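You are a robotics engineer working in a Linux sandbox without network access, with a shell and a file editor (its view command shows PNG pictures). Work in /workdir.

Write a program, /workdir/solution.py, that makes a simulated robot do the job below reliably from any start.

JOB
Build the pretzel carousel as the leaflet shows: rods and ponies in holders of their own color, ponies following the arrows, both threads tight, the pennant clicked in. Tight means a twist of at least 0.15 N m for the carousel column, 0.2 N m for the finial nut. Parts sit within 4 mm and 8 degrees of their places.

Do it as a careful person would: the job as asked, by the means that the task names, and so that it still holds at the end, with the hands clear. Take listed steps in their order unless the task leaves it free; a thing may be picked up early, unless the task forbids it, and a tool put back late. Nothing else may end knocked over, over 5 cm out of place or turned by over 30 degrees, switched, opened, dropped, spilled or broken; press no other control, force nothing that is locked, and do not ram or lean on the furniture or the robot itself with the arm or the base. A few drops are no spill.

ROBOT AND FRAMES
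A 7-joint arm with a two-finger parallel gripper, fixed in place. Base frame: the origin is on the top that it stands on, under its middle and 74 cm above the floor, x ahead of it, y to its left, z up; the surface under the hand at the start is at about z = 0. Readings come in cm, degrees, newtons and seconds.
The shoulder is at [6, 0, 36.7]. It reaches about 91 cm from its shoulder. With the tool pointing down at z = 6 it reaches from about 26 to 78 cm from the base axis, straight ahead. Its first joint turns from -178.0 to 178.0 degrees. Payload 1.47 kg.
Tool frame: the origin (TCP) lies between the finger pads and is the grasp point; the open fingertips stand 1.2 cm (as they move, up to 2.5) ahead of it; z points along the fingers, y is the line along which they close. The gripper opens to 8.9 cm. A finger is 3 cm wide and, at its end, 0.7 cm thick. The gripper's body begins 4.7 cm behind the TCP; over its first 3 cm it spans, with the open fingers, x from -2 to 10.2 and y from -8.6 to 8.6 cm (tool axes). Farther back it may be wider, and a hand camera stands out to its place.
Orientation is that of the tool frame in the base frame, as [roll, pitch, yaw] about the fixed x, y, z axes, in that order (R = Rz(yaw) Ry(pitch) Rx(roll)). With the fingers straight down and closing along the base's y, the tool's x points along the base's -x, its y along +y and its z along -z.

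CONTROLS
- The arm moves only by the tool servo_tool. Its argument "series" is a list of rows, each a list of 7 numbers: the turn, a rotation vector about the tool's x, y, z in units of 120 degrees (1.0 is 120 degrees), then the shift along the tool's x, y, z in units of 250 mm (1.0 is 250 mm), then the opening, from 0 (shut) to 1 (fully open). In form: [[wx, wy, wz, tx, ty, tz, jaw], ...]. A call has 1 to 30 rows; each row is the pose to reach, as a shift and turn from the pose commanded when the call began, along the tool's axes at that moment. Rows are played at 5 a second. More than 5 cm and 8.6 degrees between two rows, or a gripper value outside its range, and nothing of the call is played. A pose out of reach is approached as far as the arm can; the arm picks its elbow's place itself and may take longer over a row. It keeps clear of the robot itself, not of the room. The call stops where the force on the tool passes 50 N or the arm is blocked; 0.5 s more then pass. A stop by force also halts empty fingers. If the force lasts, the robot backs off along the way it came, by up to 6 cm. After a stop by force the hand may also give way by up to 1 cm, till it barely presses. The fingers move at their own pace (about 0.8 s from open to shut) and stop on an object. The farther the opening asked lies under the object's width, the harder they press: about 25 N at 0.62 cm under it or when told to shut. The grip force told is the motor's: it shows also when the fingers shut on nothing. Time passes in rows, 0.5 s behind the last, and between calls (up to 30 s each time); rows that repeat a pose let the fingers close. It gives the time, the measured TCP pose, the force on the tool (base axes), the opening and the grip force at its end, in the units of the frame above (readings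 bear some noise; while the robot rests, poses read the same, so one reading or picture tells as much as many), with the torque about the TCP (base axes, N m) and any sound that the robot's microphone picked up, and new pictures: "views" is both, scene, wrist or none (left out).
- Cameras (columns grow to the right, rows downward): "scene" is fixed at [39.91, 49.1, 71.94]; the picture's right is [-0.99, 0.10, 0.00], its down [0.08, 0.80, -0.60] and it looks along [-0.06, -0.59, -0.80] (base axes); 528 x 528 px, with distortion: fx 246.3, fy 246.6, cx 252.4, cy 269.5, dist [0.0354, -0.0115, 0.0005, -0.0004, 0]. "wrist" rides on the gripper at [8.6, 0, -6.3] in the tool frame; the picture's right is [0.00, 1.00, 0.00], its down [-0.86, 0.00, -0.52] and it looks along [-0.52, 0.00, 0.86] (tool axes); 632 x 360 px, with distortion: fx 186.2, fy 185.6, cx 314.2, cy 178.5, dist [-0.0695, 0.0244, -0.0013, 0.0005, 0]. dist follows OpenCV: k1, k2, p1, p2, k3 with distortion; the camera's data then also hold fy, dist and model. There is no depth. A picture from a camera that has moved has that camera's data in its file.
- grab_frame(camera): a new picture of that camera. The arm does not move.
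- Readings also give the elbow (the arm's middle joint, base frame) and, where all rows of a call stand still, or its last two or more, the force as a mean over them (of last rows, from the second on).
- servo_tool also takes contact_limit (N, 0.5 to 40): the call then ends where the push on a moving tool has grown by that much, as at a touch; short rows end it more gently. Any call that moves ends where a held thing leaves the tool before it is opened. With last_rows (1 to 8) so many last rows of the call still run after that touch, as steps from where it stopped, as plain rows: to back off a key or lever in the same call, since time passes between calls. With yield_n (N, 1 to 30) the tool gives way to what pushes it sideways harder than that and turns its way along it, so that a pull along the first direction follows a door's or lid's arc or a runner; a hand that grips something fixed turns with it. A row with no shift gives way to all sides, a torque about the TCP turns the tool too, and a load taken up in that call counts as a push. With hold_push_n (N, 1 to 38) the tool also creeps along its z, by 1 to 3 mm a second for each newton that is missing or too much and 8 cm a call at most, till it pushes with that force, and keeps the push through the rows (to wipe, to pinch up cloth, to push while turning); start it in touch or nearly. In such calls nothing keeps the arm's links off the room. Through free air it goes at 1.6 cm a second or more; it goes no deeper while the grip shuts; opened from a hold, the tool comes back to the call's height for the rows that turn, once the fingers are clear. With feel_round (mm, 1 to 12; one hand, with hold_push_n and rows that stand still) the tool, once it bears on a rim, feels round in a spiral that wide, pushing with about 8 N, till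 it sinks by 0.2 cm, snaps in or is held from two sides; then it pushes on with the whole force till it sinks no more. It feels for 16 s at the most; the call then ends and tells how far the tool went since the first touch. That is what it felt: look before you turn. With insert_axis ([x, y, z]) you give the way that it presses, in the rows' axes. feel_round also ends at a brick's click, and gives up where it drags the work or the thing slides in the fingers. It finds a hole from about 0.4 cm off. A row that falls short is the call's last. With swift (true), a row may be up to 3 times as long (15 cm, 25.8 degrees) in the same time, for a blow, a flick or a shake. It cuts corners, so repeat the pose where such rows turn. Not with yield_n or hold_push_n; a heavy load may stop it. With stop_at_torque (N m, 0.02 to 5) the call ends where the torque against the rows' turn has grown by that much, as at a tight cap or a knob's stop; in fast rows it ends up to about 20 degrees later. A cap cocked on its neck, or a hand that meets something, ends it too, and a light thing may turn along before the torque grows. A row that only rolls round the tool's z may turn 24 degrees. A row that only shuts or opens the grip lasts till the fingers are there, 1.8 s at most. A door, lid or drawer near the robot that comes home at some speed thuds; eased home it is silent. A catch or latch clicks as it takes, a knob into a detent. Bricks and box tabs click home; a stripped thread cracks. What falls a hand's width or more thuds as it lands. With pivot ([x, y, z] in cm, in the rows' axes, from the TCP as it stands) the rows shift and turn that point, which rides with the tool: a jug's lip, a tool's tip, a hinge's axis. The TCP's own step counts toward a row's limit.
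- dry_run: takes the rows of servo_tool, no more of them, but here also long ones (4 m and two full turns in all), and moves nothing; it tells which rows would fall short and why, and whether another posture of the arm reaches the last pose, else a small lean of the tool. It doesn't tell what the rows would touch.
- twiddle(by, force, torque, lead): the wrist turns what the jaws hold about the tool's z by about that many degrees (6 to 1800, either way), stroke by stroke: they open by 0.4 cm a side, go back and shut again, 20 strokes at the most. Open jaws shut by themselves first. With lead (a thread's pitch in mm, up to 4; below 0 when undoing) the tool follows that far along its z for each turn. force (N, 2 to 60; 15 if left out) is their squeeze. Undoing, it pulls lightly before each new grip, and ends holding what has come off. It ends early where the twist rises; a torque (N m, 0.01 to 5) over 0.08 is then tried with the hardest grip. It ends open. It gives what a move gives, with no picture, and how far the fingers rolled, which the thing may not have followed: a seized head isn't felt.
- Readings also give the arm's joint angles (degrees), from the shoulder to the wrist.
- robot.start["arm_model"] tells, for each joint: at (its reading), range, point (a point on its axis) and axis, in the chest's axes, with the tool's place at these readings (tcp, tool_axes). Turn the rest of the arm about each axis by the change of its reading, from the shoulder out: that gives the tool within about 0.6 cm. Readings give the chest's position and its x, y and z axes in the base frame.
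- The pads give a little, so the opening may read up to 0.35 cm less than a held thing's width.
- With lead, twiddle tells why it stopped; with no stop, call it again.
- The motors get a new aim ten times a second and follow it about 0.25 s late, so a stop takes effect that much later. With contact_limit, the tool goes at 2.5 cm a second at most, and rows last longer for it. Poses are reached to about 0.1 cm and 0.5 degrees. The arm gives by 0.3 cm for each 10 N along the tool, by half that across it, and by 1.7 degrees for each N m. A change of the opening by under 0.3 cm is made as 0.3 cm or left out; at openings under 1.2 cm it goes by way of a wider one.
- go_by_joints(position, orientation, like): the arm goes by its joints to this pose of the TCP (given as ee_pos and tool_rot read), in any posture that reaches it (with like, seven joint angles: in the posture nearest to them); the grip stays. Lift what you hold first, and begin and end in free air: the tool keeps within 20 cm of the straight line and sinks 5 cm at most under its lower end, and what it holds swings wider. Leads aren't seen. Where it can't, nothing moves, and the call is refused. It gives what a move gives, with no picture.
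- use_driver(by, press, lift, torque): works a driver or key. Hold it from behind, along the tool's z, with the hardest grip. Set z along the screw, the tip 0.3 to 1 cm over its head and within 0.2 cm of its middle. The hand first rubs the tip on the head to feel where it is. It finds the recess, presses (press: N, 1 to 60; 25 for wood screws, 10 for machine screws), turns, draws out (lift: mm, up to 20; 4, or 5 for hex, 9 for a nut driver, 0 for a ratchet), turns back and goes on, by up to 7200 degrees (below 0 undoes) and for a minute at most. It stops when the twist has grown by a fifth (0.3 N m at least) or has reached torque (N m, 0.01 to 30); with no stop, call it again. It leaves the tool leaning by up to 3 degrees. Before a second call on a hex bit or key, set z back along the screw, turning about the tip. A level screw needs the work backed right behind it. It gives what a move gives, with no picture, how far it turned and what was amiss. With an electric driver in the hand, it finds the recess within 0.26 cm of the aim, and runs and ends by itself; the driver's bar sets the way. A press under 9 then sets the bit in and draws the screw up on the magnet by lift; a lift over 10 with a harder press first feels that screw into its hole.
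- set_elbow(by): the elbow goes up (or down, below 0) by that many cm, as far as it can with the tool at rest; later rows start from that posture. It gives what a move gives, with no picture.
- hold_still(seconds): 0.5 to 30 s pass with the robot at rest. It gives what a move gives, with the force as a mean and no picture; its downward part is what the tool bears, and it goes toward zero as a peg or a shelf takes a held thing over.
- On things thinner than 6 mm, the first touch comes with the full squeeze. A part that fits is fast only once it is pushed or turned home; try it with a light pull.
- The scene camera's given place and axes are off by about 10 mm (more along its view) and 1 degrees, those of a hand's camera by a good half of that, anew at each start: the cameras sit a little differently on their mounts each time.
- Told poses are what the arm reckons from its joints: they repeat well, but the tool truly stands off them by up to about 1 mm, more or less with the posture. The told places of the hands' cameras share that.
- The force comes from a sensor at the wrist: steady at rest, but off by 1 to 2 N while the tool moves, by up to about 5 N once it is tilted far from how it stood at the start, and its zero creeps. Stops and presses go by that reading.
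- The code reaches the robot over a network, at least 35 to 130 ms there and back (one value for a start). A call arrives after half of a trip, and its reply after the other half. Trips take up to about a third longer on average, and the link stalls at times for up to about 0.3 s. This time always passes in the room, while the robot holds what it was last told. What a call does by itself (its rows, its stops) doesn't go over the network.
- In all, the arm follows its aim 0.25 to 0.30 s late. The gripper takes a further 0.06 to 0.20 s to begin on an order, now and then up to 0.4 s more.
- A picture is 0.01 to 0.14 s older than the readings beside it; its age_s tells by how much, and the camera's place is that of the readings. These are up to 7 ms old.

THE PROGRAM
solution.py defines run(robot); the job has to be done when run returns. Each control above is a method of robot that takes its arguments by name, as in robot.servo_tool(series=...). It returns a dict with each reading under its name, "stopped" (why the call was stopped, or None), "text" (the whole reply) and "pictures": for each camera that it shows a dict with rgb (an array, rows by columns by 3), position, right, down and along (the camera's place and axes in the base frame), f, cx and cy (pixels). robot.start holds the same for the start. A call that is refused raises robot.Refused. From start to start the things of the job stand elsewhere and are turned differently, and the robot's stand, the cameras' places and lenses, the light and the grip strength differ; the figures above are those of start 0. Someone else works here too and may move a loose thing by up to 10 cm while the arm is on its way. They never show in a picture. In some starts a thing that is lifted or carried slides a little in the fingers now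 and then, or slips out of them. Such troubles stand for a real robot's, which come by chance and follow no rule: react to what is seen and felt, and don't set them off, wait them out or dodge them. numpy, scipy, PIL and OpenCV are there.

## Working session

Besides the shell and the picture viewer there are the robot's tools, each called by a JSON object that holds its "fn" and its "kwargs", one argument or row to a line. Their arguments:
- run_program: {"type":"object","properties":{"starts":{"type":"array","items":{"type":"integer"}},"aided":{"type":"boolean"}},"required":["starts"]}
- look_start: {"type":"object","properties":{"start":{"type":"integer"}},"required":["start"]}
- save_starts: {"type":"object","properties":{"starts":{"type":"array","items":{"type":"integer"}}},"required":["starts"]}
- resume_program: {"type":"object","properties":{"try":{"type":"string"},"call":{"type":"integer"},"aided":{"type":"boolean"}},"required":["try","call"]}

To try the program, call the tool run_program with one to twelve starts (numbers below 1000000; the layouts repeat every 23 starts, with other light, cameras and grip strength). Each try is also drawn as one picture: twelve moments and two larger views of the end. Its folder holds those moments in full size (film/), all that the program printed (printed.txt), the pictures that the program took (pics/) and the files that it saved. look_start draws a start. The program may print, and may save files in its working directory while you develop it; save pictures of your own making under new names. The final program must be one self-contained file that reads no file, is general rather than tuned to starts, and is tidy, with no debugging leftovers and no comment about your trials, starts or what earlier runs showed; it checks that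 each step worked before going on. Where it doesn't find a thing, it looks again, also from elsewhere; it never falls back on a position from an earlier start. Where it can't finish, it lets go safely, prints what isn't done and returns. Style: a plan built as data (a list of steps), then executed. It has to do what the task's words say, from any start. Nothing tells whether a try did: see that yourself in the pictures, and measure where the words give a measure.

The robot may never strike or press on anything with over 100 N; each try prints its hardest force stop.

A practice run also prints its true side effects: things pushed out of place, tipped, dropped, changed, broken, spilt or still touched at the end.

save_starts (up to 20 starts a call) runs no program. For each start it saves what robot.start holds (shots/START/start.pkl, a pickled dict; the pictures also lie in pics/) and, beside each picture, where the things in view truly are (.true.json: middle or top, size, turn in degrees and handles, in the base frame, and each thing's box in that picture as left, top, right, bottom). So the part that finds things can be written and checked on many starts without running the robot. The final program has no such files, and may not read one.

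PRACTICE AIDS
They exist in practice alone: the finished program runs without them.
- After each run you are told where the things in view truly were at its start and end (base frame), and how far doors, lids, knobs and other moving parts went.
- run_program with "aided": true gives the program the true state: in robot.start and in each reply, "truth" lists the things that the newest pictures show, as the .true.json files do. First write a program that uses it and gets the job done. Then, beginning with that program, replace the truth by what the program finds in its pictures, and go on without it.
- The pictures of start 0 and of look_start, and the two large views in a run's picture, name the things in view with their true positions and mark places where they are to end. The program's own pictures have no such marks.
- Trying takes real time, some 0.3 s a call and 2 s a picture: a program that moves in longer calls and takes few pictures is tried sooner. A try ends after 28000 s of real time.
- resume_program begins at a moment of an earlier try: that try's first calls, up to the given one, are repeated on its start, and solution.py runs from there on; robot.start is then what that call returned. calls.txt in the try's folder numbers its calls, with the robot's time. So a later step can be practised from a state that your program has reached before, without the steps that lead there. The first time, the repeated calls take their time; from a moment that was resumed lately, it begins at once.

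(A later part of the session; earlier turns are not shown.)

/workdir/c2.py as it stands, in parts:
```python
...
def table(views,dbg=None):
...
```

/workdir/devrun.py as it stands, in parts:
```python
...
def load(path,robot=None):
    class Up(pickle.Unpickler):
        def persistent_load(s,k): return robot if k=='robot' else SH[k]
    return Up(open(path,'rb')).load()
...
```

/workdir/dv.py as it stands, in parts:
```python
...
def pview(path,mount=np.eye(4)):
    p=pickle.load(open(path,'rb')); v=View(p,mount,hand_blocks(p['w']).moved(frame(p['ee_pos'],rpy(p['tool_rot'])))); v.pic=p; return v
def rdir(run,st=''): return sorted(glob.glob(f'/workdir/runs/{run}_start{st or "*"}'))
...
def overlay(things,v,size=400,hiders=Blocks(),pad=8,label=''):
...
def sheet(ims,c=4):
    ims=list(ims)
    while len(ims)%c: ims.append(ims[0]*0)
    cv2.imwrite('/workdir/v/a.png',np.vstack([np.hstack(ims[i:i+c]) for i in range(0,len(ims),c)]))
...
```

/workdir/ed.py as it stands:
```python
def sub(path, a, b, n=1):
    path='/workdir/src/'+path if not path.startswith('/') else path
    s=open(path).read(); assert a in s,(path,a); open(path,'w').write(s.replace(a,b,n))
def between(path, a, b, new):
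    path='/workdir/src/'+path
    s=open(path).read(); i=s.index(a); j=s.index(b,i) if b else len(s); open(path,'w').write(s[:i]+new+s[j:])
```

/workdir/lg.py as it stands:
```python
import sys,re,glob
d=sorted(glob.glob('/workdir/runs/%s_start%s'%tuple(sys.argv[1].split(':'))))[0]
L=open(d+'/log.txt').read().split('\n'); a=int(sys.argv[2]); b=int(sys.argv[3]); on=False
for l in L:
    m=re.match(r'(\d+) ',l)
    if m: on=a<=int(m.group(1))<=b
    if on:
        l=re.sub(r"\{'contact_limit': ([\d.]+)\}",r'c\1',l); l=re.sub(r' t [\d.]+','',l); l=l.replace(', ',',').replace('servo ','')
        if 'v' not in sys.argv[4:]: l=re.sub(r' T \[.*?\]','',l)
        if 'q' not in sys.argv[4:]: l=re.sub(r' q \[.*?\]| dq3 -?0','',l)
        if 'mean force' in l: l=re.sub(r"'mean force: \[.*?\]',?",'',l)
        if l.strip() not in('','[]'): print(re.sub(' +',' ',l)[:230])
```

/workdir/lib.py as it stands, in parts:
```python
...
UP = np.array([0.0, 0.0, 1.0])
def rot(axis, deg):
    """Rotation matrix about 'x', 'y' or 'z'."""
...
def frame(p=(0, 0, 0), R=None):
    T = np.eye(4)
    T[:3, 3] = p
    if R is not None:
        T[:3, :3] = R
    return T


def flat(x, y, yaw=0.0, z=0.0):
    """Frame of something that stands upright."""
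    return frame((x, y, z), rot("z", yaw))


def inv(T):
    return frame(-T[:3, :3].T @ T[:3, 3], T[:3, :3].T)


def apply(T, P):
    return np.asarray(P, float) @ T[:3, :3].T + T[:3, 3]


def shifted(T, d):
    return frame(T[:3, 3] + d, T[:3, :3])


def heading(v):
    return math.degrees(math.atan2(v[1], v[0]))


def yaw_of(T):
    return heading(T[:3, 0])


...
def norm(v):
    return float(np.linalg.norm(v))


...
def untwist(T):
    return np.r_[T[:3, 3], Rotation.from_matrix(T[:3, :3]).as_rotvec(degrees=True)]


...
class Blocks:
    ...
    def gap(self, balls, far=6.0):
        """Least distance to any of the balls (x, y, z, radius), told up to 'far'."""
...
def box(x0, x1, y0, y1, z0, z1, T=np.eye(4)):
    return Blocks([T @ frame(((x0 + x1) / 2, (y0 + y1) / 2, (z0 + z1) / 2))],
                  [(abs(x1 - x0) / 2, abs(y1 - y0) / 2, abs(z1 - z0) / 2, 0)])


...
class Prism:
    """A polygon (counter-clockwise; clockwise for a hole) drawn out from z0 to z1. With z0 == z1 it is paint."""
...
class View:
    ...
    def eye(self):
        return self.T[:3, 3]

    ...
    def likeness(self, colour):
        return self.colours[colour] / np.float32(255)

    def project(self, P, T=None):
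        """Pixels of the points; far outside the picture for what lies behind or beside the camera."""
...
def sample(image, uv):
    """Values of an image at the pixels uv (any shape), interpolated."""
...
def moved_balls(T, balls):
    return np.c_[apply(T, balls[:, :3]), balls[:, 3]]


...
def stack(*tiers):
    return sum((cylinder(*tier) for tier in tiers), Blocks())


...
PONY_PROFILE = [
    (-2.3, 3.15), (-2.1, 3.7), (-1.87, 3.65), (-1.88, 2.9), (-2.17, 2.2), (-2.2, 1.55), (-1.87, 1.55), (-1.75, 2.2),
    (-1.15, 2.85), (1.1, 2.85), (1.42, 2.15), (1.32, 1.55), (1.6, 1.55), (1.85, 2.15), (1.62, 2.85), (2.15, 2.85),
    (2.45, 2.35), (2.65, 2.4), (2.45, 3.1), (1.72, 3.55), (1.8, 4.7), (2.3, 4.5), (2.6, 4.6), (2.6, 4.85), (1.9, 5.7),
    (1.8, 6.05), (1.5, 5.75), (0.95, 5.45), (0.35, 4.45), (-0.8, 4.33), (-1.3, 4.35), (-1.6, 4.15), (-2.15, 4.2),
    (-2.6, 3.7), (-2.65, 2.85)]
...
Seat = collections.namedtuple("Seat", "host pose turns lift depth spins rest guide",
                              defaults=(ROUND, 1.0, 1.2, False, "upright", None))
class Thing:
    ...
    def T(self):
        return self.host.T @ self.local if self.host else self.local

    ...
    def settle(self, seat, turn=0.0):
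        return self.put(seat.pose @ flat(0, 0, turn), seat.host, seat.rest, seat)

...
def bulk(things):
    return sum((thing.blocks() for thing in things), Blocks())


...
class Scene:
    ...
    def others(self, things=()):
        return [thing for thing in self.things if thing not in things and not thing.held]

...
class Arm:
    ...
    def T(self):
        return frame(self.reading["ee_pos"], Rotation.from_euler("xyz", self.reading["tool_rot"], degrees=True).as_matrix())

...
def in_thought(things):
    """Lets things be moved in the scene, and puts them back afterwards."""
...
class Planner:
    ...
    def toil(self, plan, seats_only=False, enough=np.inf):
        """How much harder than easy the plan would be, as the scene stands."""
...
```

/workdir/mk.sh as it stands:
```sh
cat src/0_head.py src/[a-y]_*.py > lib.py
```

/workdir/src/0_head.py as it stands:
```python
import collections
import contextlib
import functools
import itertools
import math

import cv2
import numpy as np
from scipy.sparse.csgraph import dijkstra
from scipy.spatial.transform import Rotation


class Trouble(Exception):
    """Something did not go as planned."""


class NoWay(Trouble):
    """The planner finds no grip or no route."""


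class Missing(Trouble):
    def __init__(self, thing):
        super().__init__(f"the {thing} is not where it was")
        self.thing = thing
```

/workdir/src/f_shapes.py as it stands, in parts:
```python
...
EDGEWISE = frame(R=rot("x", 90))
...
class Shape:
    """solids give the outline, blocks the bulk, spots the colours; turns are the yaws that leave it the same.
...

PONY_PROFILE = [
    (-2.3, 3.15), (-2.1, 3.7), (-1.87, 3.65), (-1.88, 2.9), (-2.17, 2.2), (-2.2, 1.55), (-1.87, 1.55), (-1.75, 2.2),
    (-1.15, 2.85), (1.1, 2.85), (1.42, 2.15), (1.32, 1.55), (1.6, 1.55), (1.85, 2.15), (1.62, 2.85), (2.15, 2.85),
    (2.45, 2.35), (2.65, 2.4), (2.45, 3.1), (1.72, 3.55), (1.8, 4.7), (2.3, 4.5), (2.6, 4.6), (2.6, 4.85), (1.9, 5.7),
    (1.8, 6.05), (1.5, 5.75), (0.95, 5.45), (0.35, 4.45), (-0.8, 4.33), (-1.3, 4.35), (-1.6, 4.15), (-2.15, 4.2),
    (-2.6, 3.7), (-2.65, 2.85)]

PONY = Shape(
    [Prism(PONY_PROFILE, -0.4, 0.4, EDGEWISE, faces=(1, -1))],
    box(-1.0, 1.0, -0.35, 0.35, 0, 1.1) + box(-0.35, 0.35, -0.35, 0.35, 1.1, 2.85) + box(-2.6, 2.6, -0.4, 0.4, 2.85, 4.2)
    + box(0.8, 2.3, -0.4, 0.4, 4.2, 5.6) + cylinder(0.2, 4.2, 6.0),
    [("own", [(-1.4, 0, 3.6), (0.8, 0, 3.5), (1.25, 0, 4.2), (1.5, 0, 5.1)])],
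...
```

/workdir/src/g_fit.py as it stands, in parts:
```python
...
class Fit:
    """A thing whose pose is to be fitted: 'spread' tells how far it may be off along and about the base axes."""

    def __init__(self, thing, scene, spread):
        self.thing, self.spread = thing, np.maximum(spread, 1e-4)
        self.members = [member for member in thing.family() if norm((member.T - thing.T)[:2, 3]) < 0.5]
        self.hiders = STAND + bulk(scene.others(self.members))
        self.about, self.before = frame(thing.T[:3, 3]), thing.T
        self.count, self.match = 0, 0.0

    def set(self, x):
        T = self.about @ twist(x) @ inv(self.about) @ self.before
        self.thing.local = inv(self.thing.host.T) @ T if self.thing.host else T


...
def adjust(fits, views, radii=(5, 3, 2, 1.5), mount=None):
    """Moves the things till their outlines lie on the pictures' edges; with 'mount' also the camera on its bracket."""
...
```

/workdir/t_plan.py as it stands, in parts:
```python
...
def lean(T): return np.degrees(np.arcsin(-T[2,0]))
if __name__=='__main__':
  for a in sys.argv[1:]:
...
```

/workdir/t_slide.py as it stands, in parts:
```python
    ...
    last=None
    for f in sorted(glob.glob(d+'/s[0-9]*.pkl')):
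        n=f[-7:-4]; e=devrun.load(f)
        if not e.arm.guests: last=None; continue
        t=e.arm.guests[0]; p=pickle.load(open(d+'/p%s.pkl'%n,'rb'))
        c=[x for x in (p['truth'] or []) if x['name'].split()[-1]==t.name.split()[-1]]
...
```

```bash
cd /workdir; cat > t_y.py <<'E'
import sys; sys.path.insert(0,'/workdir')
import devrun,glob,time
from lib import *
from t_job import why
d='runs/032_start16/'
job,plan,k=devrun.load(sorted(glob.glob(d+'job*.pkl'))[0]); plan=plan[1:]
pl=job.planner; base=job.kit.base
for t in job.scene.things:
    if not t.host: print(t,t.T[:2,3].round(0),round(yaw_of(t.T)))
print('ride',job.kit.ride)
for c in (1.3,1,.5):
  job.motion.caution=c
  for p in [(34,17),(36,16),(38,14),(36,20)]:
    o=[]
    for turn in (0,10,20,30,40,50):
        with in_thought([base]):
            base.settle(Seat(None,flat(*p,yaw_of(base.T))),turn); o.append(round(pl.toil(plan,True)))
    print(c,p,o,(job.scene.table.room+bulk(job.scene.others([base]))).gap(moved_balls(flat(*p),base.shape.balls)))
E
python t_y.py; python t_plan.py 2>/dev/null; ls -d runs/*/stock.pkl
```

```text
base [27. 14.] 94
leaflet [46. 13.] -91
canopy [38. 55.] 97
rod rack [31. -4.] 94
pony tray [ 25. -20.] -74
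rod guide [33. 35.] 145
peg block [20. 31.] 180
column [ 7. 35.] -91
finial nut [11. 48.] 90
ride 0
1.3 (34, 17) [100, 0, 100, 200, 100, 100] 3.3941783338662175
1.3 (36, 16) [100, 100, 100, 200, 200, 100] 1.6257939653043205
1.3 (38, 14) [200, 100, 100, 100, 100, 300] -0.1657001219532772
1.3 (36, 20) [200, 100, 100, 100, 200, 200] 0.76748986574478
1 (34, 17) [100, 0, 0, 100, 100, 100] 3.3941783338662175
1 (36, 16) [0, 100, 100, 200, 200, 0] 1.6257939653043205
1 (38, 14) [200, 100, 100, 100, 100, 300] -0.1657001219532772
1 (36, 20) [100, 100, 100, 100, 200, 100] 0.76748986574478
0.5 (34, 17) [100, 0, 0, 2, 100, 100] 3.3941783338662175
0.5 (36, 16) [0, 100, 100, 102, 200, 0] 1.6257939653043205
0.5 (38, 14) [200, 100, 100, 100, 100, 300] -0.1657001219532772
0.5 (36, 20) [100, 100, 100, 100, 100, 3] 0.76748986574478
runs/024_start20/stock.pkl
runs/024_start29/stock.pkl
runs/024_start37/stock.pkl
runs/024_start41/stock.pkl
runs/024_start56/stock.pkl
runs/025_start0/stock.pkl
runs/025_start1/stock.pkl
runs/025_start10/stock.pkl
runs/025_start11/stock.pkl
runs/025_start2/stock.pkl
runs/025_start3/stock.pkl
runs/025_start4/stock.pkl
runs/025_start5/stock.pkl
runs/025_start6/stock.pkl
runs/025_start7/stock.pkl
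runs/025_start8/stock.pkl
runs/025_start9/stock.pkl
runs/029_start12/stock.pkl
runs/029_start13/stock.pkl
```

```bash
cd /workdir; for s in 0 12 17; do grep -n '^##' runs/032_start$s/log.txt | grep -v 'in place'; done; python lg.py 032:15 28 42 | cut -c1-170; cat > t_moved.py <<'E'
import sys,glob,pickle,numpy as np
# which resting things changed place between pictures without being held
for a in sys.argv[1:]:
    d=sorted(glob.glob('/workdir/runs/%s_start%s'%tuple(a.split(':'))))[0]; last={}; print('==',a)
    for f in sorted(glob.glob(d+'/p[0-9]*.pkl')):
        p=pickle.load(open(f,'rb'))
        for x in p['truth'] or []:
            n=x['name']
            if 'rod'==n.split()[-1] or 'pony'==n.split()[-1]: continue
            c=np.array(x['centre'])
            if n in last and np.linalg.norm(c-last[n][0])>0.6 and x['foot_top_z'][0]<.2 and last[n][2]<.2: print('  ',f[-7:-4],n,last[n][0],c,last[n][1],x['yaw'],'ee',p['ee_pos'])
            last[n]=(c,x['yaw'],x['foot_top_z'][0])
E
python t_moved.py 032:{0,3,12,15,16,17,19,22} 029:{0,3,12,13}
```

```text
44:## prepared 18 [159s]
657:## step 7: the finial nut is not where it was [998s]
758:## end real 1399s cpu 83s mem 211
42:## prepared 18 [139s]
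600:## step 5: the purple pony is not where it was [964s]
693:## step 7: the finial nut is not where it was [1076s]
786:## end real 1435s cpu 77s mem 215
45:## prepared 18 [153s]
54:## step 1: the base is not where it was [176s]
887:## end real 1493s cpu 83s mem 215
28 pic p011
29 go_by dq 1 [21.2,-20.75,24.21] [-167.3,2.5,38.3] F [0.0,0.0,-0.1] w 8.89
30 go_by dq 1 [21.13,-6.96,14.92] [-179.8,-15.0,119.9] F [0.1,0.0,0.3] w 8.89
31 pic p012
## prepared 18 [149s]
32 n1 d0.00 [21.14,-6.95,14.9] [-179.8,-15.0,119.8] F [0.2,-0.1,0.3] w 1.96
33 go_by dq 0 [27.57,-3.65,24.14] [-168.4,1.5,93.8] F [-0.1,-0.2,-0.1] w 1.96
34 go_by dq 0 [31.82,7.15,20.94] [-179.9,15.4,69.5] F [-0.1,-0.1,0.2] w 1.96
35 pic p013
 fit base n365 m0.96 [-0.01 -0.1 -0.09] [ 0. 0. -0.1] | err [-0.07 -0.12] z0 -0.1/0.0 tilt 0 dyaw 0.3
36 c7.0 n5 d11.90 [31.83,7.02,9.05] [-179.8,15.3,69.5] F [-0.1,-0.1,0.2] w 1.96
37 pic p014
 fit base n309 m0.07 [0.15 0.11 0.14] [ 0. 0. -0.1] | err [ 3.68 -6.31] z0 0.1/0.0 tilt 0 dyaw -6.8
## step 1: the base is not where it was [173s]
38 n11 d11.90 dq3 1 [31.78,7.14,20.98] [180.0,15.2,69.4] F [0.0,0.0,0.2] w 1.96
39 go_by dq 1 [34.79,5.78,26.29] [179.9,-15.0,-20.1] F [0.3,-0.2,0.0] w 1.96
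40 pic p015
41 go_by dq 1 [33.43,9.69,26.31] [179.9,-14.8,60.1] F [0.2,-0.3,-0.2] w 1.96
42 pic p016
 fit base n592 m0.96 [-0.36 -0.07 -0. ] [-0. -0. 3.4] | err [-0.04 0.04] z0 -0.0/0.0 tilt 0 dyaw 0.2
== 032:0
== 032:3
== 032:12
== 032:15
   014 carousel base [31.8  7.   2.1] [28.2 13.3  2.1] 39.0 46.0 ee [31.83, 7.02, 9.05]
== 032:16
== 032:17
   014 carousel base [27.3 21.7  2.1] [33.1 19.3  2.1] 123.0 130.0 ee [27.2, 21.75, 9.06]
== 032:19
== 032:22
== 029:0
== 029:3
== 029:12
   037 carousel base [33.4 10.8  2.1] [32.4 10.6  2.1] -71.0 -76.0 ee [33.31, 9.88, 24.48]
== 029:13
```

```bash
cd /workdir; cat > t_ov.py <<'E'
import sys; sys.path.insert(0,'/workdir')
from dv import *
import devrun
ims=[]
for a in sys.argv[1:]:
    r,s,ns=a.split(':'); d=rdir(r,s)[0]
    for n in ns.split(','):
        e=devrun.load(d+'/s%03d.pkl'%int(n)); v=pview(d+'/p%03d.pkl'%int(n),e.mount)
        t=e.arm.guests[0] if e.arm.guests else min([t for t in e.scene.things if not t.guests],key=lambda t:norm(t.T[:3,3]-e.arm.T[:3,3]))
        ims.append(overlay([t],v,400,pad=25,label=s+' '+n))
sheet(ims,4)
E
python t_ov.py 032:22:87,88,89,90 032:3:13,14,15,16; python lg.py 032:3 28 50 | cut -c1-170
```

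```text
28 go_by dq 1 [40.24,-18.73,14.83] [-179.7,0.1,0.1] F [-0.2,-0.5,-0.1] w 8.88
29 pic p012
## prepared 17 [64s]
30 n1 d0.00 [40.28,-18.68,14.81] [-179.9,0.1,0.2] F [0.6,-0.1,-0.1] w 3.36
31 go_by dq 1 [36.01,-43.28,18.49] [-179.9,15.1,-177.3] F [0.5,-0.2,-0.1] w 3.36
32 pic p013
 fit column n137 m0.83 [ 0.07 0.1 -0.06] [ 0. -0. 0.1] | err [-0.16 -0.08] z0 1.4/-0.9 tilt 93
33 c7.0 n5 d11.90 dq3 6 [36.09,-43.2,6.56] [-179.9,15.1,-177.2] F [0.6,-0.3,0.2] w 3.36
34 pic p014
 fit column n140 m0.81 [0. 0.05 0.01] [-0. 0. 0.] | err [-0.16 -0.03] z0 1.5/-0.9 tilt 93
35 c7.0 n2 d2.50 dq3 1 [36.12,-43.13,4.03] [-179.9,15.1,-177.2] F [0.5,-0.2,0.1] w 3.36
36 c4.0 n4 d1.00 [36.11,-43.14,3.04] [-179.9,15.1,-177.3] F [0.4,-0.3,0.3] w 3.36
37 n1 d0.00 [36.1,-43.14,3.05] [-179.9,15.1,-177.3] F [0.5,-0.3,0.4] w 2.21
38 pic p015
 fit column HELD n87 m0.79 [-0.01 0.05 0.04] [ 0. 0. -0.] | err [-0.16 -0.02] z0 1.5/-0.9 tilt 93
39 n2 d1.00 dq3 -1 [36.06,-43.17,4.07] [-179.9,15.1,-177.3] F [0.7,-0.3,-0.9] w 2.21
40 n14 d14.40 dq3 -6 [36.0,-43.22,18.45] [-179.9,15.1,-177.3] F [0.6,-0.3,-0.8] w 2.21
41 go_by dq 4 [36.05,-38.9,27.3] [-142.0,16.1,-68.6] F [0.6,-1.0,-0.4] w 2.21
42 go_by dq 1 [37.59,-40.07,21.44] [-179.9,-77.9,32.8] F [0.7,-1.3,0.0] w 2.21
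43 pic p016
 fit column HELD n88 m0.74 [-0. -0.09 -0.09] [ 0. 0. -0.] | err [ 0.08 -0.03] z0 15.3/15.4 tilt 0
44 c7.0 n5 d11.87 dq3 -4 [37.54,-40.08,9.57] [-179.8,-77.8,32.6] F [0.5,-1.3,0.1] w 2.21
45 pic p017
 fit column HELD n87 m0.76 [-0. -0.09 -0.05] [ 0. 0. -0.] | err [ 0.04 -0.04] z0 3.4/3.5 tilt 0
46 c7.0 n2 d2.50 dq3 -1 [37.58,-40.06,7.07] [-179.8,-77.8,32.7] F [0.9,-1.3,0.8] w 2.16
47 c3.0 n8 d1.72 [37.6,-40.04,6.7] [-179.7,-77.8,32.5] F [0.5,-1.0,1.5] w 2.16
 ['stopped in row 4: TOUCH']
48 c5.0 n15 d1.33 [37.6,-40.04,6.7] [-179.7,-77.8,32.5] F [0.6,-1.0,1.4] w 2.16
 ['stopped in row 4: TOUCH']
## step 2: the column doesn't go in [108s]
49 n2 d0.39 [37.59,-40.03,7.09] [-179.7,-77.8,32.5] F [0.6,-1.3,0.1] w 2.16
50 n13 d14.37 dq3 4 [37.54,-39.97,21.42] [-179.7,-77.8,32.6] F [0.6,-1.4,0.1] w 2.16
```

View /workdir/v/a.png

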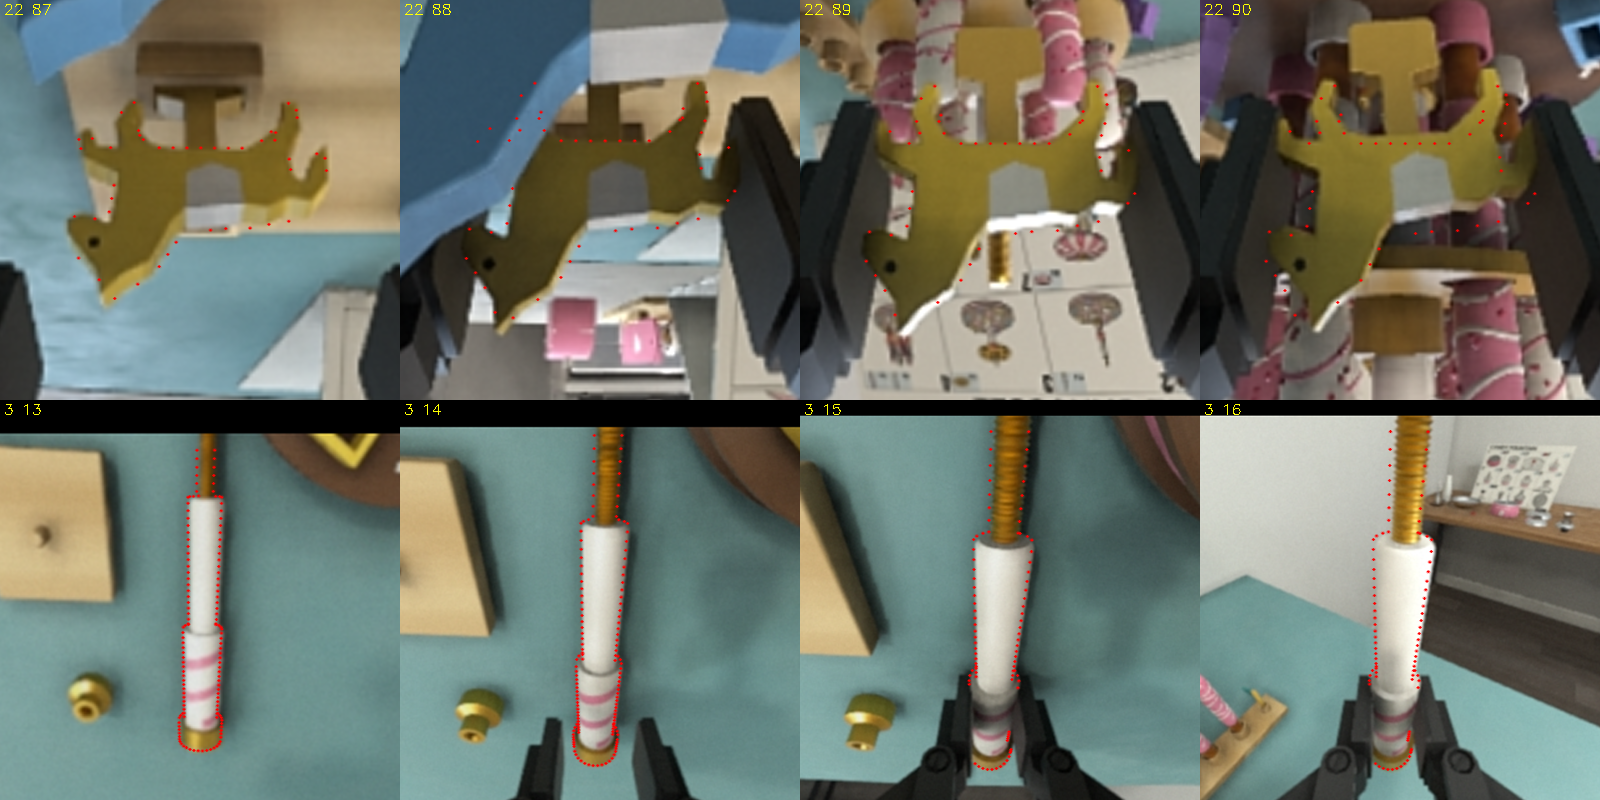

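```bash
cd /workdir; cat > t_held.py <<'E'
import sys; sys.path.insert(0,'/workdir')
from dv import *
import devrun,os
def held_cases(runs):
    out=[]
    for d in runs:
        for f in sorted(glob.glob(d+'/s[0-9]*.pkl')):
            e=devrun.load(f)
            if e.arm.guests: out.append((d,f[-7:-4],e.arm.guests[0].name))
    return out
def case(d,n):
    e=devrun.load(d+'/s%s.pkl'%n); v=pview(d+'/p%s.pkl'%n,e.mount); return e,v,e.arm.guests[0]
if not os.path.exists('held032.pkl'): pickle.dump(held_cases(rdir('032')),open('held032.pkl','wb'))
CASES=pickle.load(open('held032.pkl','rb'))
if __name__=='__main__':
    K=70; xs=np.arange(-3.2,3.2,1/K); zs=np.arange(6.6,-0.6,-1/K); acc={1:[],-1:[]}
    for d,n,name in CASES:
        if name!='pony': continue
        e,v,t=case(d,n); eye=apply(inv(t.T),v.eye)
        if e.arm.width<3 or t.T[2,3]<4 or abs(eye[2]-3.5)>5.5: continue
        s=int(np.sign(eye[1])); P=np.stack(np.broadcast_arrays(xs[None],0.4*s,zs[:,None]),-1)
        uv=v.project(apply(t.T,P)); im=sample(v.smooth,uv); g=np.sqrt(sum((cv2.Sobel(np.log(im+4),cv2.CV_32F,*a,ksize=5)**2).sum(2) for a in((1,0),(0,1))))
        acc[s].append((im,g,sample(v.likeness(t.colour),uv))); print(d[-7:],n,t.colour,eye.round(1),end=' | ')
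    ims=[]
    for s in acc:
        if not acc[s]: continue
        g=np.median([a[1] for a in acc[s]],0); im=np.repeat(np.uint8(255*np.clip(g/np.percentile(g,98),0,1))[...,None],3,2)
        for x in np.arange(-3,3.1,1): cv2.line(im,(int((x+3.2)*K),0),(int((x+3.2)*K),999),(90,50,0),1)
        for z in range(0,7): cv2.line(im,(0,int((6.6-z)*K)),(999,int((6.6-z)*K)),(90,50,0),1)
        cv2.polylines(im,[np.int32([((x+3.2)*K,(6.6-z)*K) for x,z in PONY_PROFILE])],True,(0,0,255),1)
        ims.append(cv2.resize(im,None,fx=1.7,fy=1.7,interpolation=cv2.INTER_CUBIC))
    sheet(ims,len(ims))
E
python t_held.py
```

```text
_start0 078 yellow [-0.5 -9.6  7.5] | _start0 079 yellow [-0.6 -9.7  7.5] | _start0 090 purple [-0.6 -9.6  7.5] | _start0 091 purple [-0.6 -9.6  7.5] | _start0 096 blue [ -0.6 -10.    6.5] | _start0 097 blue [ -0.6 -10.    6.5] | _start0 102 yellow [-0.6 -9.6  7.4] | _start0 103 yellow [-0.6 -9.6  7.5] | _start0 108 blue [ -0.5 -10.3   5.1] | _start0 109 blue [ -0.6 -10.2   5.1] | start12 078 yellow [  0.  -10.2   8.3] | start12 079 yellow [  0.  -10.2   8.3] | start12 090 blue [  0.  -11.1   5.7] | start12 091 blue [  0.  -11.1   5.7] | start12 096 yellow [  0.  -11.    5.7] | start12 097 yellow [  0.  -11.    5.7] | start12 102 purple [  0.1 -10.7   7.2] | start12 103 purple [  0.  -10.7   7.1] | start12 112 purple [  0.  -10.7   7.2] | start12 113 purple [  0.  -10.7   7.2] | start15 082 purple [-0.7 -9.9  7.9] | start15 083 purple [-0.7 -9.9  7.8] | start15 088 yellow [-0.7 -9.9  7.8] | start15 089 yellow [-0.7 -9.9  7.8] | start15 094 purple [ -0.7 -10.    7.8] | start15 095 purple [-0.7 -9.9  7.8] | start15 106 yellow [0.7 9.9 7.9] | start15 107 yellow [0.7 9.9 7.9] | start15 111 yellow [-0.7 -9.9  7.8] | start15 112 yellow [-0.7 -9.9  7.8] | start15 113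 yellow [-0.7 -9.9  7.9] | start15 114 yellow [-0.7 -9.9  7.8] | start15 123 blue [ 0.7 10.6  5.3] | start15 124 blue [ 0.7 10.6  5.3] | start15 128 blue [-0.7 -9.9  7.9] | start15 129 blue [-0.7 -9.9  7.9] | start17 082 purple [  0.  -10.3   8.9] | start17 083 purple [  0.  -10.2   8.8] | start17 094 yellow [-0.  10.3  8.9] | start17 095 yellow [-0.  10.3  8.9] | start17 099 yellow [  0.  -10.3   8.9] | start17 100 yellow [  0.  -10.3   8.9] | start17 105 yellow [-0.  10.3  8.9] | start17 106 yellow [-0.  10.3  8.9] | start17 110 yellow [  0.  -10.2   8.9] | start17 111 yellow [  0.  -10.2   8.9] | start17 116 blue [-0.  10.3  8.8] | start17 117 blue [-0.  10.3  8.8] | start17 121 blue [  0.  -10.2   8.9] | start17 122 blue [ -0.  -10.2   8.9] | start17 127 blue [-0.  10.8  7.7] | start17 128 blue [-0.  10.8  7.7] | start17 132 blue [  0.  -10.2   8.9] | start17 133 blue [  0.  -10.2   8.9] | start19 084 yellow [ -0.1 -11.4   6.3] | start19 085 yellow [ -0.  -11.4   6.3] | start19 090 blue [ -0.1 -11.    7.9] | start19 091 blue [ -0.1 -11.    7.9] | start22 077 purple [  0.3 -10.    5.3] | start22 078 purple [  0.3 -10.    5.3] | start22 083 purple [ 0.3 -9.2  7.6] | start22 084 purple [ 0.4 -9.2  7.6] | start22 089 yellow [ 0.3 -9.7  6.6] | start22 090 yellow [ 0.3 -9.7  6.6] | 
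```

View /workdir/v/a.png

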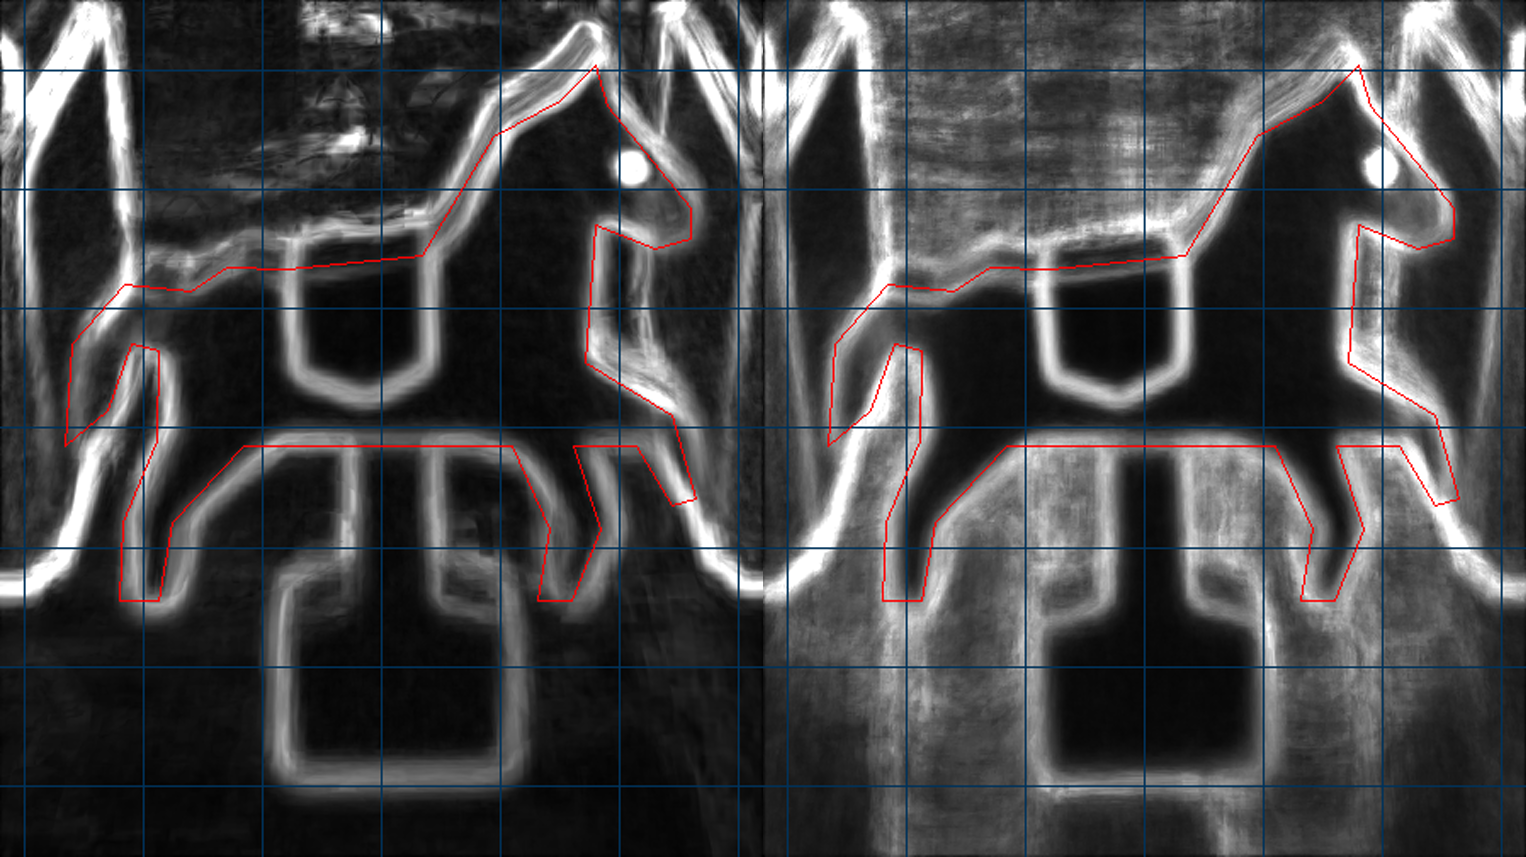

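```bash
cd /workdir; python - <<'E'
import numpy as np
P=[(-2.3, 3.15), (-2.08, 3.7), (-1.85, 3.65), (-1.84, 2.9), (-2.14, 2.2), (-2.15, 1.5), (-1.82, 1.5), (-1.7, 2.2),
    (-1.12, 2.89), (-0.3,2.9),(-0.3,1.52),(-0.92,1.38),(-0.9,0),(1.1,0.05),(1.07,1.43),(0.34,1.53),(0.34,2.91),(1.12, 2.92), (1.46, 2.15), (1.36, 1.53), (1.65, 1.53), (1.89, 2.15), (1.66, 2.88), (2.15, 2.87),
    (2.45, 2.35), (2.65, 2.4), (2.47, 3.12), (1.75, 3.6), (1.8, 4.7), (2.3, 4.5), (2.62, 4.6), (2.62, 4.85), (1.9, 5.72),
    (1.8, 6.05), (1.5, 5.75), (0.95, 5.45), (0.35, 4.43), (-0.8, 4.3), (-1.3, 4.33), (-1.6, 4.15), (-2.15, 4.2),
    (-2.6, 3.7), (-2.65, 2.85)]
S=[(-0.82,4.3),(-0.78,3.42),(-0.22,3.22),(0.33,3.45),(0.34,4.43)]
a=np.radians(-1.4); R=np.array([[np.cos(a),-np.sin(a)],[np.sin(a),np.cos(a)]])
for Q in (P,S): print([tuple(map(float,np.round(R@(np.array(p)-(0.1,0.02)),2))) for p in Q])
E
```

```text
[(-2.32, 3.19), (-2.09, 3.73), (-1.86, 3.68), (-1.87, 2.93), (-2.19, 2.23), (-2.21, 1.53), (-1.88, 1.53), (-1.75, 2.22), (-1.15, 2.9), (-0.33, 2.89), (-0.36, 1.51), (-0.99, 1.38), (-1.0, 0.0), (1.0, 0.01), (1.0, 1.39), (0.28, 1.5), (0.31, 2.88), (1.09, 2.87), (1.41, 2.1), (1.3, 1.48), (1.59, 1.47), (1.84, 2.09), (1.63, 2.82), (2.12, 2.8), (2.41, 2.27), (2.61, 2.32), (2.45, 3.04), (1.74, 3.54), (1.81, 4.64), (2.31, 4.42), (2.63, 4.52), (2.64, 4.77), (1.94, 5.65), (1.85, 5.99), (1.54, 5.69), (0.98, 5.41), (0.36, 4.4), (-0.8, 4.3), (-1.29, 4.34), (-1.6, 4.17), (-2.15, 4.23), (-2.61, 3.74), (-2.68, 2.9)]
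[(-0.82, 4.3), (-0.8, 3.42), (-0.24, 3.21), (0.31, 3.42), (0.35, 4.4)]
```

```bash
cd /workdir; python - <<'E'
from ed import *
between('f_shapes.py','PONY_PROFILE = [','PONY = Shape(','''PONY_PROFILE = [
    (-2.32, 3.19), (-2.09, 3.73), (-1.86, 3.68), (-1.87, 2.93), (-2.19, 2.23), (-2.21, 1.53), (-1.88, 1.53), (-1.75, 2.22),
    (-1.15, 2.89), (-0.32, 2.89), (-0.32, 1.5), (-1, 1.39), (-1, 0), (1, 0), (1, 1.39), (0.32, 1.5), (0.32, 2.88),
    (1.09, 2.87), (1.41, 2.1), (1.3, 1.48), (1.59, 1.47), (1.84, 2.09), (1.63, 2.82), (2.12, 2.8), (2.41, 2.27),
    (2.61, 2.32), (2.45, 3.04), (1.74, 3.54), (1.81, 4.64), (2.31, 4.42), (2.63, 4.52), (2.64, 4.77), (1.94, 5.65),
    (1.85, 5.99), (1.54, 5.69), (0.98, 5.41), (0.36, 4.4), (-0.8, 4.3), (-1.29, 4.34), (-1.6, 4.17), (-2.15, 4.23),
    (-2.61, 3.74), (-2.68, 2.9)]
SADDLE = [(-0.82, 4.3), (-0.8, 3.42), (-0.24, 3.21), (0.31, 3.42), (0.35, 4.4)]

''')
sub('f_shapes.py','''    [Prism(PONY_PROFILE, -0.4, 0.4, EDGEWISE, faces=(1, -1))],
    box(-1.0, 1.0, -0.35, 0.35, 0, 1.1) + box(-0.35, 0.35, -0.35, 0.35, 1.1, 2.85) + box''','''    [Prism(PONY_PROFILE, -0.4, 0.4, EDGEWISE, faces=(1, -1))]
    + [Prism(SADDLE, 0.4 * face, 0.4 * face, EDGEWISE, faces=(face,)) for face in (1, -1)],
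    box(-1.0, 1.0, -0.35, 0.35, 0, 1.4) + box(-0.32, 0.32, -0.35, 0.35, 1.4, 2.85) + box''')
sub('g_fit.py','''how far it may be off along and about the base axes."""

    def __init__(self, thing, scene, spread):''','''how far it may be off along and about the axes."""

    def __init__(self, thing, scene, spread, axes=None):''')
sub('g_fit.py','frame(thing.T[:3, 3]), thing.T','frame(thing.T[:3, 3], axes), thing.T')
E
sh mk.sh; cat > t_hand.py <<'E'
from t_held import *
import collections
def in_hand(e,t,v,drops=(0,0.35,0.7,1.05,1.4,-0.35,-0.7),spread=(0.02,0.15,0.3,2,0,0)):
    T0=t.T; res=[]; axes=rot('z',heading(e.arm.T[:3,1])-90)
    for d in drops:
        t.local=inv(e.arm.T)@shifted(T0,-d*UP); f=Fit(t,e.scene,spread,axes); adjust([f],[v],(4,2.5,1.5))
        D=untwist(inv(frame(T0[:3,3],axes))@t.T@inv(T0)@frame(T0[:3,3],axes)); res.append((f.match,f.count,D))
    t.local=inv(e.arm.T)@T0
    return res
if __name__=='__main__':
    out=collections.defaultdict(list)
    for d,n,name in CASES:
        e,v,t=case(d,n); r=in_hand(e,t,v); b=max(r,key=lambda x:x[0]); z=r[0]
        lean=round(np.degrees(np.arcsin(-(inv(t.T)@e.arm.T)[2,0])))
        out[name,round(e.arm.width)].append((d[-2:],n,lean,z[0],z[1],*z[2][1:4],b[0],b[2][2]))
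    pickle.dump(dict(out),open('hand.pkl','wb'))
    for k,L in out.items():
        A=np.array([x[3:] for x in L]); print(k,len(L),'match,count,dy,dz,rx,bestmatch,bestdz\n  med',np.median(A,0),'\n  mad',1.48*np.median(np.abs(A-np.median(A,0)),0))
        for x in L:
            if abs(x[-1])>0.2 or x[3]<.45 or abs(x[5])>.2: print('     ',x[:3],np.array(x[3:]))
E
time python t_hand.py
```

```text
('base', 1) 15 match,count,dy,dz,rx,bestmatch,bestdz
  med [  0.78 264.     0.03  -0.08   0.05   0.78  -0.09] 
  mad [0.09 7.4  0.04 0.04 0.18 0.09 0.05]
      ('t0', '016', 30) [  0.34 272.    -0.03  -0.06  -0.35   0.34  -0.06]
      ('t0', '017', 30) [  0.31 272.    -0.02  -0.05  -0.57   0.34  -0.32]
      ('12', '017', 15) [  0.78 265.     0.03  -0.21   0.11   0.78  -0.21]
      ('17', '021', 15) [  0.45 255.     0.04  -0.07   0.01   0.48  -0.26]
('column', 2) 55 match,count,dy,dz,rx,bestmatch,bestdz
  med [ 0.79 87.    0.01  0.   -0.21  0.8  -0.03] 
  mad [ 0.06 10.36  0.05  0.08  0.25  0.06  0.11]
      ('12', '026', 0) [  0.73 115.     0.01  -0.01  -0.04   0.75   0.21]
      ('15', '026', -78) [ 0.51 86.   -0.03  0.1  -0.13  0.56 -0.28]
      ('15', '027', -78) [ 0.54 87.   -0.03  0.1  -0.21  0.58  0.28]
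      ('15', '032', 0) [  0.75 118.    -0.01   0.02  -0.28   0.77  -0.33]
      ('22', '017', -78) [ 0.72 80.    0.02  0.02 -0.13  0.77 -0.38]
      ('t3', '018', -78) [ 0.53 83.    0.11  0.04 -0.03  0.54 -0.78]
      ('t3', '019', -78) [ 0.35 85.    0.01  0.05 -0.35  0.52 -1.41]
      ('t3', '020', -78) [ 0.44 82.    0.    0.16 -0.33  0.65 -1.31]
      ('t3', '021', -78) [ 0.46 84.    0.06  0.04 -0.29  0.6  -1.43]
      ('t3', '022', -78) [ 0.49 84.    0.02  0.15 -0.38  0.68 -1.42]
      ('t3', '023', -78) [ 0.5  88.   -0.02  0.12 -0.47  0.62 -1.44]
      ('t3', '024', -78) [ 0.56 86.    0.02  0.05 -0.36  0.68 -1.41]
      ('t3', '025', -78) [ 0.51 84.    0.02  0.15 -0.39  0.63 -1.42]
      ('t3', '027', -78) [ 0.54 85.    0.12 -0.07 -0.05  0.57 -1.41]
('rod guide', 3) 28 match,count,dy,dz,rx,bestmatch,bestdz
  med [  0.92 121.     0.02  -0.02  -0.02   0.92  -0.02] 
  mad [0.04 5.92 0.02 0.03 0.19 0.04 0.03]
('rod', 1) 126 match,count,dy,dz,rx,bestmatch,bestdz
  med [ 0.73 49.5  -0.01 -0.01 -0.15  0.76  0.04] 
  mad [0.11 5.18 0.05 0.08 0.34 0.08 0.16]
      ('t0', '041', 15) [ 0.68 38.   -0.02  0.09 -0.37  0.78 -1.44]
      ('t0', '048', 15) [ 0.79 52.   -0.1   0.03 -0.71  0.8   0.32]
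      ('t0', '049', 15) [ 0.71 52.   -0.07 -0.04 -0.49  0.8   0.38]
      ('t0', '065', 15) [ 0.61 41.    0.08  0.06  0.33  0.62  0.23]
      ('12', '042', 15) [ 0.69 52.   -0.04 -0.04 -0.37  0.78  0.35]
      ('12', '043', 15) [ 0.69 52.    0.   -0.13 -0.11  0.73  0.31]
      ('12', '048', 15) [ 0.8  50.   -0.02 -0.16 -0.01  0.88  0.23]
      ('12', '053', 15) [ 0.65 40.   -0.04  0.04 -0.47  0.8   0.27]
      ('12', '054', 15) [ 0.65 54.    0.01 -0.03  0.17  0.74  0.41]
      ('12', '055', 15) [ 0.65 54.    0.01 -0.04 -0.07  0.74  0.34]
      ('12', '059', 15) [ 0.62 21.   -0.07 -0.09 -0.58  0.62  0.63]
      ('12', '060', 15) [ 0.54 52.    0.07 -0.11  0.15  0.63  0.22]
      ('12', '061', 15) [ 0.63 52.   -0.01 -0.11 -0.07  0.68  0.22]
      ('12', '066', 15) [ 0.69 55.   -0.04 -0.04  0.16  0.71  0.21]
      ('12', '072', 0) [ 0.51 47.   -0.05  0.   -0.47  0.71  0.24]
      ('15', '051', 0) [ 0.64 36.    0.01 -0.01 -0.34  0.69 -1.45]
      ('15', '053', 0) [ 0.78 50.    0.04  0.25 -0.59  0.78  0.25]
      ('15', '065', 15) [ 0.58 52.    0.01 -0.07 -0.34  0.59  0.76]
      ('16', '043', 0) [ 0.72 43.    0.06 -0.21  0.21  0.72 -0.21]
      ('16', '048', 0) [ 0.75 48.    0.04 -0.03  0.33  0.77  0.24]
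      ('16', '053', 15) [ 0.72 40.    0.07 -0.06  0.26  0.75  0.39]
      ('16', '059', 15) [ 0.49 39.    0.02  0.03 -0.24  0.55  0.63]
      ('16', '065', 15) [ 0.65 37.   -0.15  0.05 -0.68  0.65  0.34]
      ('16', '071', 30) [ 0.68 41.    0.   -0.    0.08  0.79  0.57]
      ('16', '072', 30) [ 0.6  52.    0.1   0.23  0.66  0.63  0.31]
      ('16', '073', 30) [ 0.71 52.    0.01  0.26  0.41  0.73 -0.23]
      ('17', '053', 15) [ 0.65 52.   -0.02 -0.03 -0.36  0.75  0.27]
      ('17', '070', 15) [ 0.71 51.   -0.1  -0.02 -0.62  0.76  0.31]
      ('17', '076', 15) [ 0.65 52.    0.01 -0.01 -0.26  0.7   0.22]
      ('19', '053', 15) [ 0.66 41.   -0.03 -0.02 -0.47  0.71  0.22]
      ('19', '059', 15) [ 0.71 41.    0.    0.1  -0.74  0.76 -1.21]
      ('22', '037', 0) [ 0.73 48.    0.02  0.02 -0.02  0.76 -0.27]
      ('22', '047', 15) [ 0.79 39.   -0.02  0.05 -0.02  0.82 -1.28]
      ('22', '053', 15) [ 0.64 39.   -0.04  0.05 -0.08  0.76  0.21]
      ('22', '054', 15) [ 0.62 53.    0.06 -0.05  0.14  0.69  0.31]
      ('22', '055', 15) [ 0.64 53.    0.07 -0.04  0.02  0.71  0.29]
      ('22', '060', 15) [ 0.66 53.   -0.15  0.01 -0.5   0.76  0.28]
      ('22', '061', 15) [ 0.74 54.   -0.13 -0.03 -0.26  0.8   0.37]
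('pony', 5) 122 match,count,dy,dz,rx,bestmatch,bestdz
  med [ 0.67 74.   -0.06  0.02 -0.84  0.67  0.02] 
  mad [0.06 7.4  0.08 0.06 1.31 0.06 0.06]
      ('12', '083', -30) [ 0.64 59.    0.1  -0.13  1.01  0.66 -0.3 ]
      ('12', '085', -30) [ 0.69 68.    0.11 -0.28  0.82  0.72 -0.26]
      ('15', '113', 15) [ 0.24 76.    0.11  0.02  0.77  0.3  -0.79]
      ('15', '114', 15) [ 0.25 75.   -0.08  0.19 -0.71  0.3  -1.55]
      ('17', '087', -30) [ 0.61 59.    0.15  0.21  1.15  0.61  0.21]
      ('17', '088', -30) [ 0.7  71.    0.2   0.07  1.8   0.7   0.07]
      ('19', '090', 22) [ 0.6  75.   -0.07  0.13 -0.24  0.61  0.2 ]
      ('19', '097', -30) [ 0.69 71.    0.06 -0.31  0.33  0.7  -0.28]
      ('22', '090', 22) [ 0.69 80.   -0.25 -0.22 -4.57  0.71 -0.22]
('canopy', 3) 20 match,count,dy,dz,rx,bestmatch,bestdz
  med [  1.   115.     0.01   0.02  -0.24   1.     0.02] 
  mad [0.   7.4  0.03 0.05 0.15 0.   0.05]
('finial nut', 3) 18 match,count,dy,dz,rx,bestmatch,bestdz
  med [ 0.84 48.    0.03 -0.03 -0.18  0.86 -0.03] 
  mad [0.05 0.74 0.02 0.04 0.46 0.06 0.05]
('pennant', 1) 12 match,count,dy,dz,rx,bestmatch,bestdz
  med [ 0.55 28.5   0.06  0.09  0.22  0.58  0.16] 
  mad [ 0.33 31.08  0.03  0.21  1.24  0.33  0.17]
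      ('t0', '130', 15) [ 0.38 34.    0.12 -0.1  -0.7   0.38 -0.1 ]
      ('t0', '131', 15) [ 0.54 56.    0.09  0.23  1.34  0.54  0.23]
      ('t0', '132', 15) [ 0.54 56.    0.06  0.24  1.52  0.54  0.24]
      ('12', '134', 15) [ 0.18 50.    0.1  -0.11 -1.29  0.21 -0.13]
      ('12', '135', 15) [ 0.29 52.    0.06  0.33  2.24  0.33 -0.78]
      ('12', '136', 15) [ 0.38 56.    0.09 -0.08  3.6   0.4   0.37]
      ('15', '151', 45) [ 0.57  7.   -0.01 -0.06  0.12  0.67  0.7 ]
      ('17', '151', 30) [ 0.95 21.    0.05  0.23  0.35  0.95  0.23]
      ('17', '152', 30) [ 0.9  21.    0.03  0.24  0.32  0.9   0.24]
('pony', 1) 3 match,count,dy,dz,rx,bestmatch,bestdz
  med [ 0.81 36.    0.02  0.06 -0.17  0.82  0.06] 
  mad [0.03 1.48 0.01 0.02 0.   0.01 0.02]
      ('22', '071', 15) [ 0.81 36.    0.01  0.13 -0.2   0.82  0.36]
real	0m40.898s
user	0m40.293s
sys	0m0.637s
```

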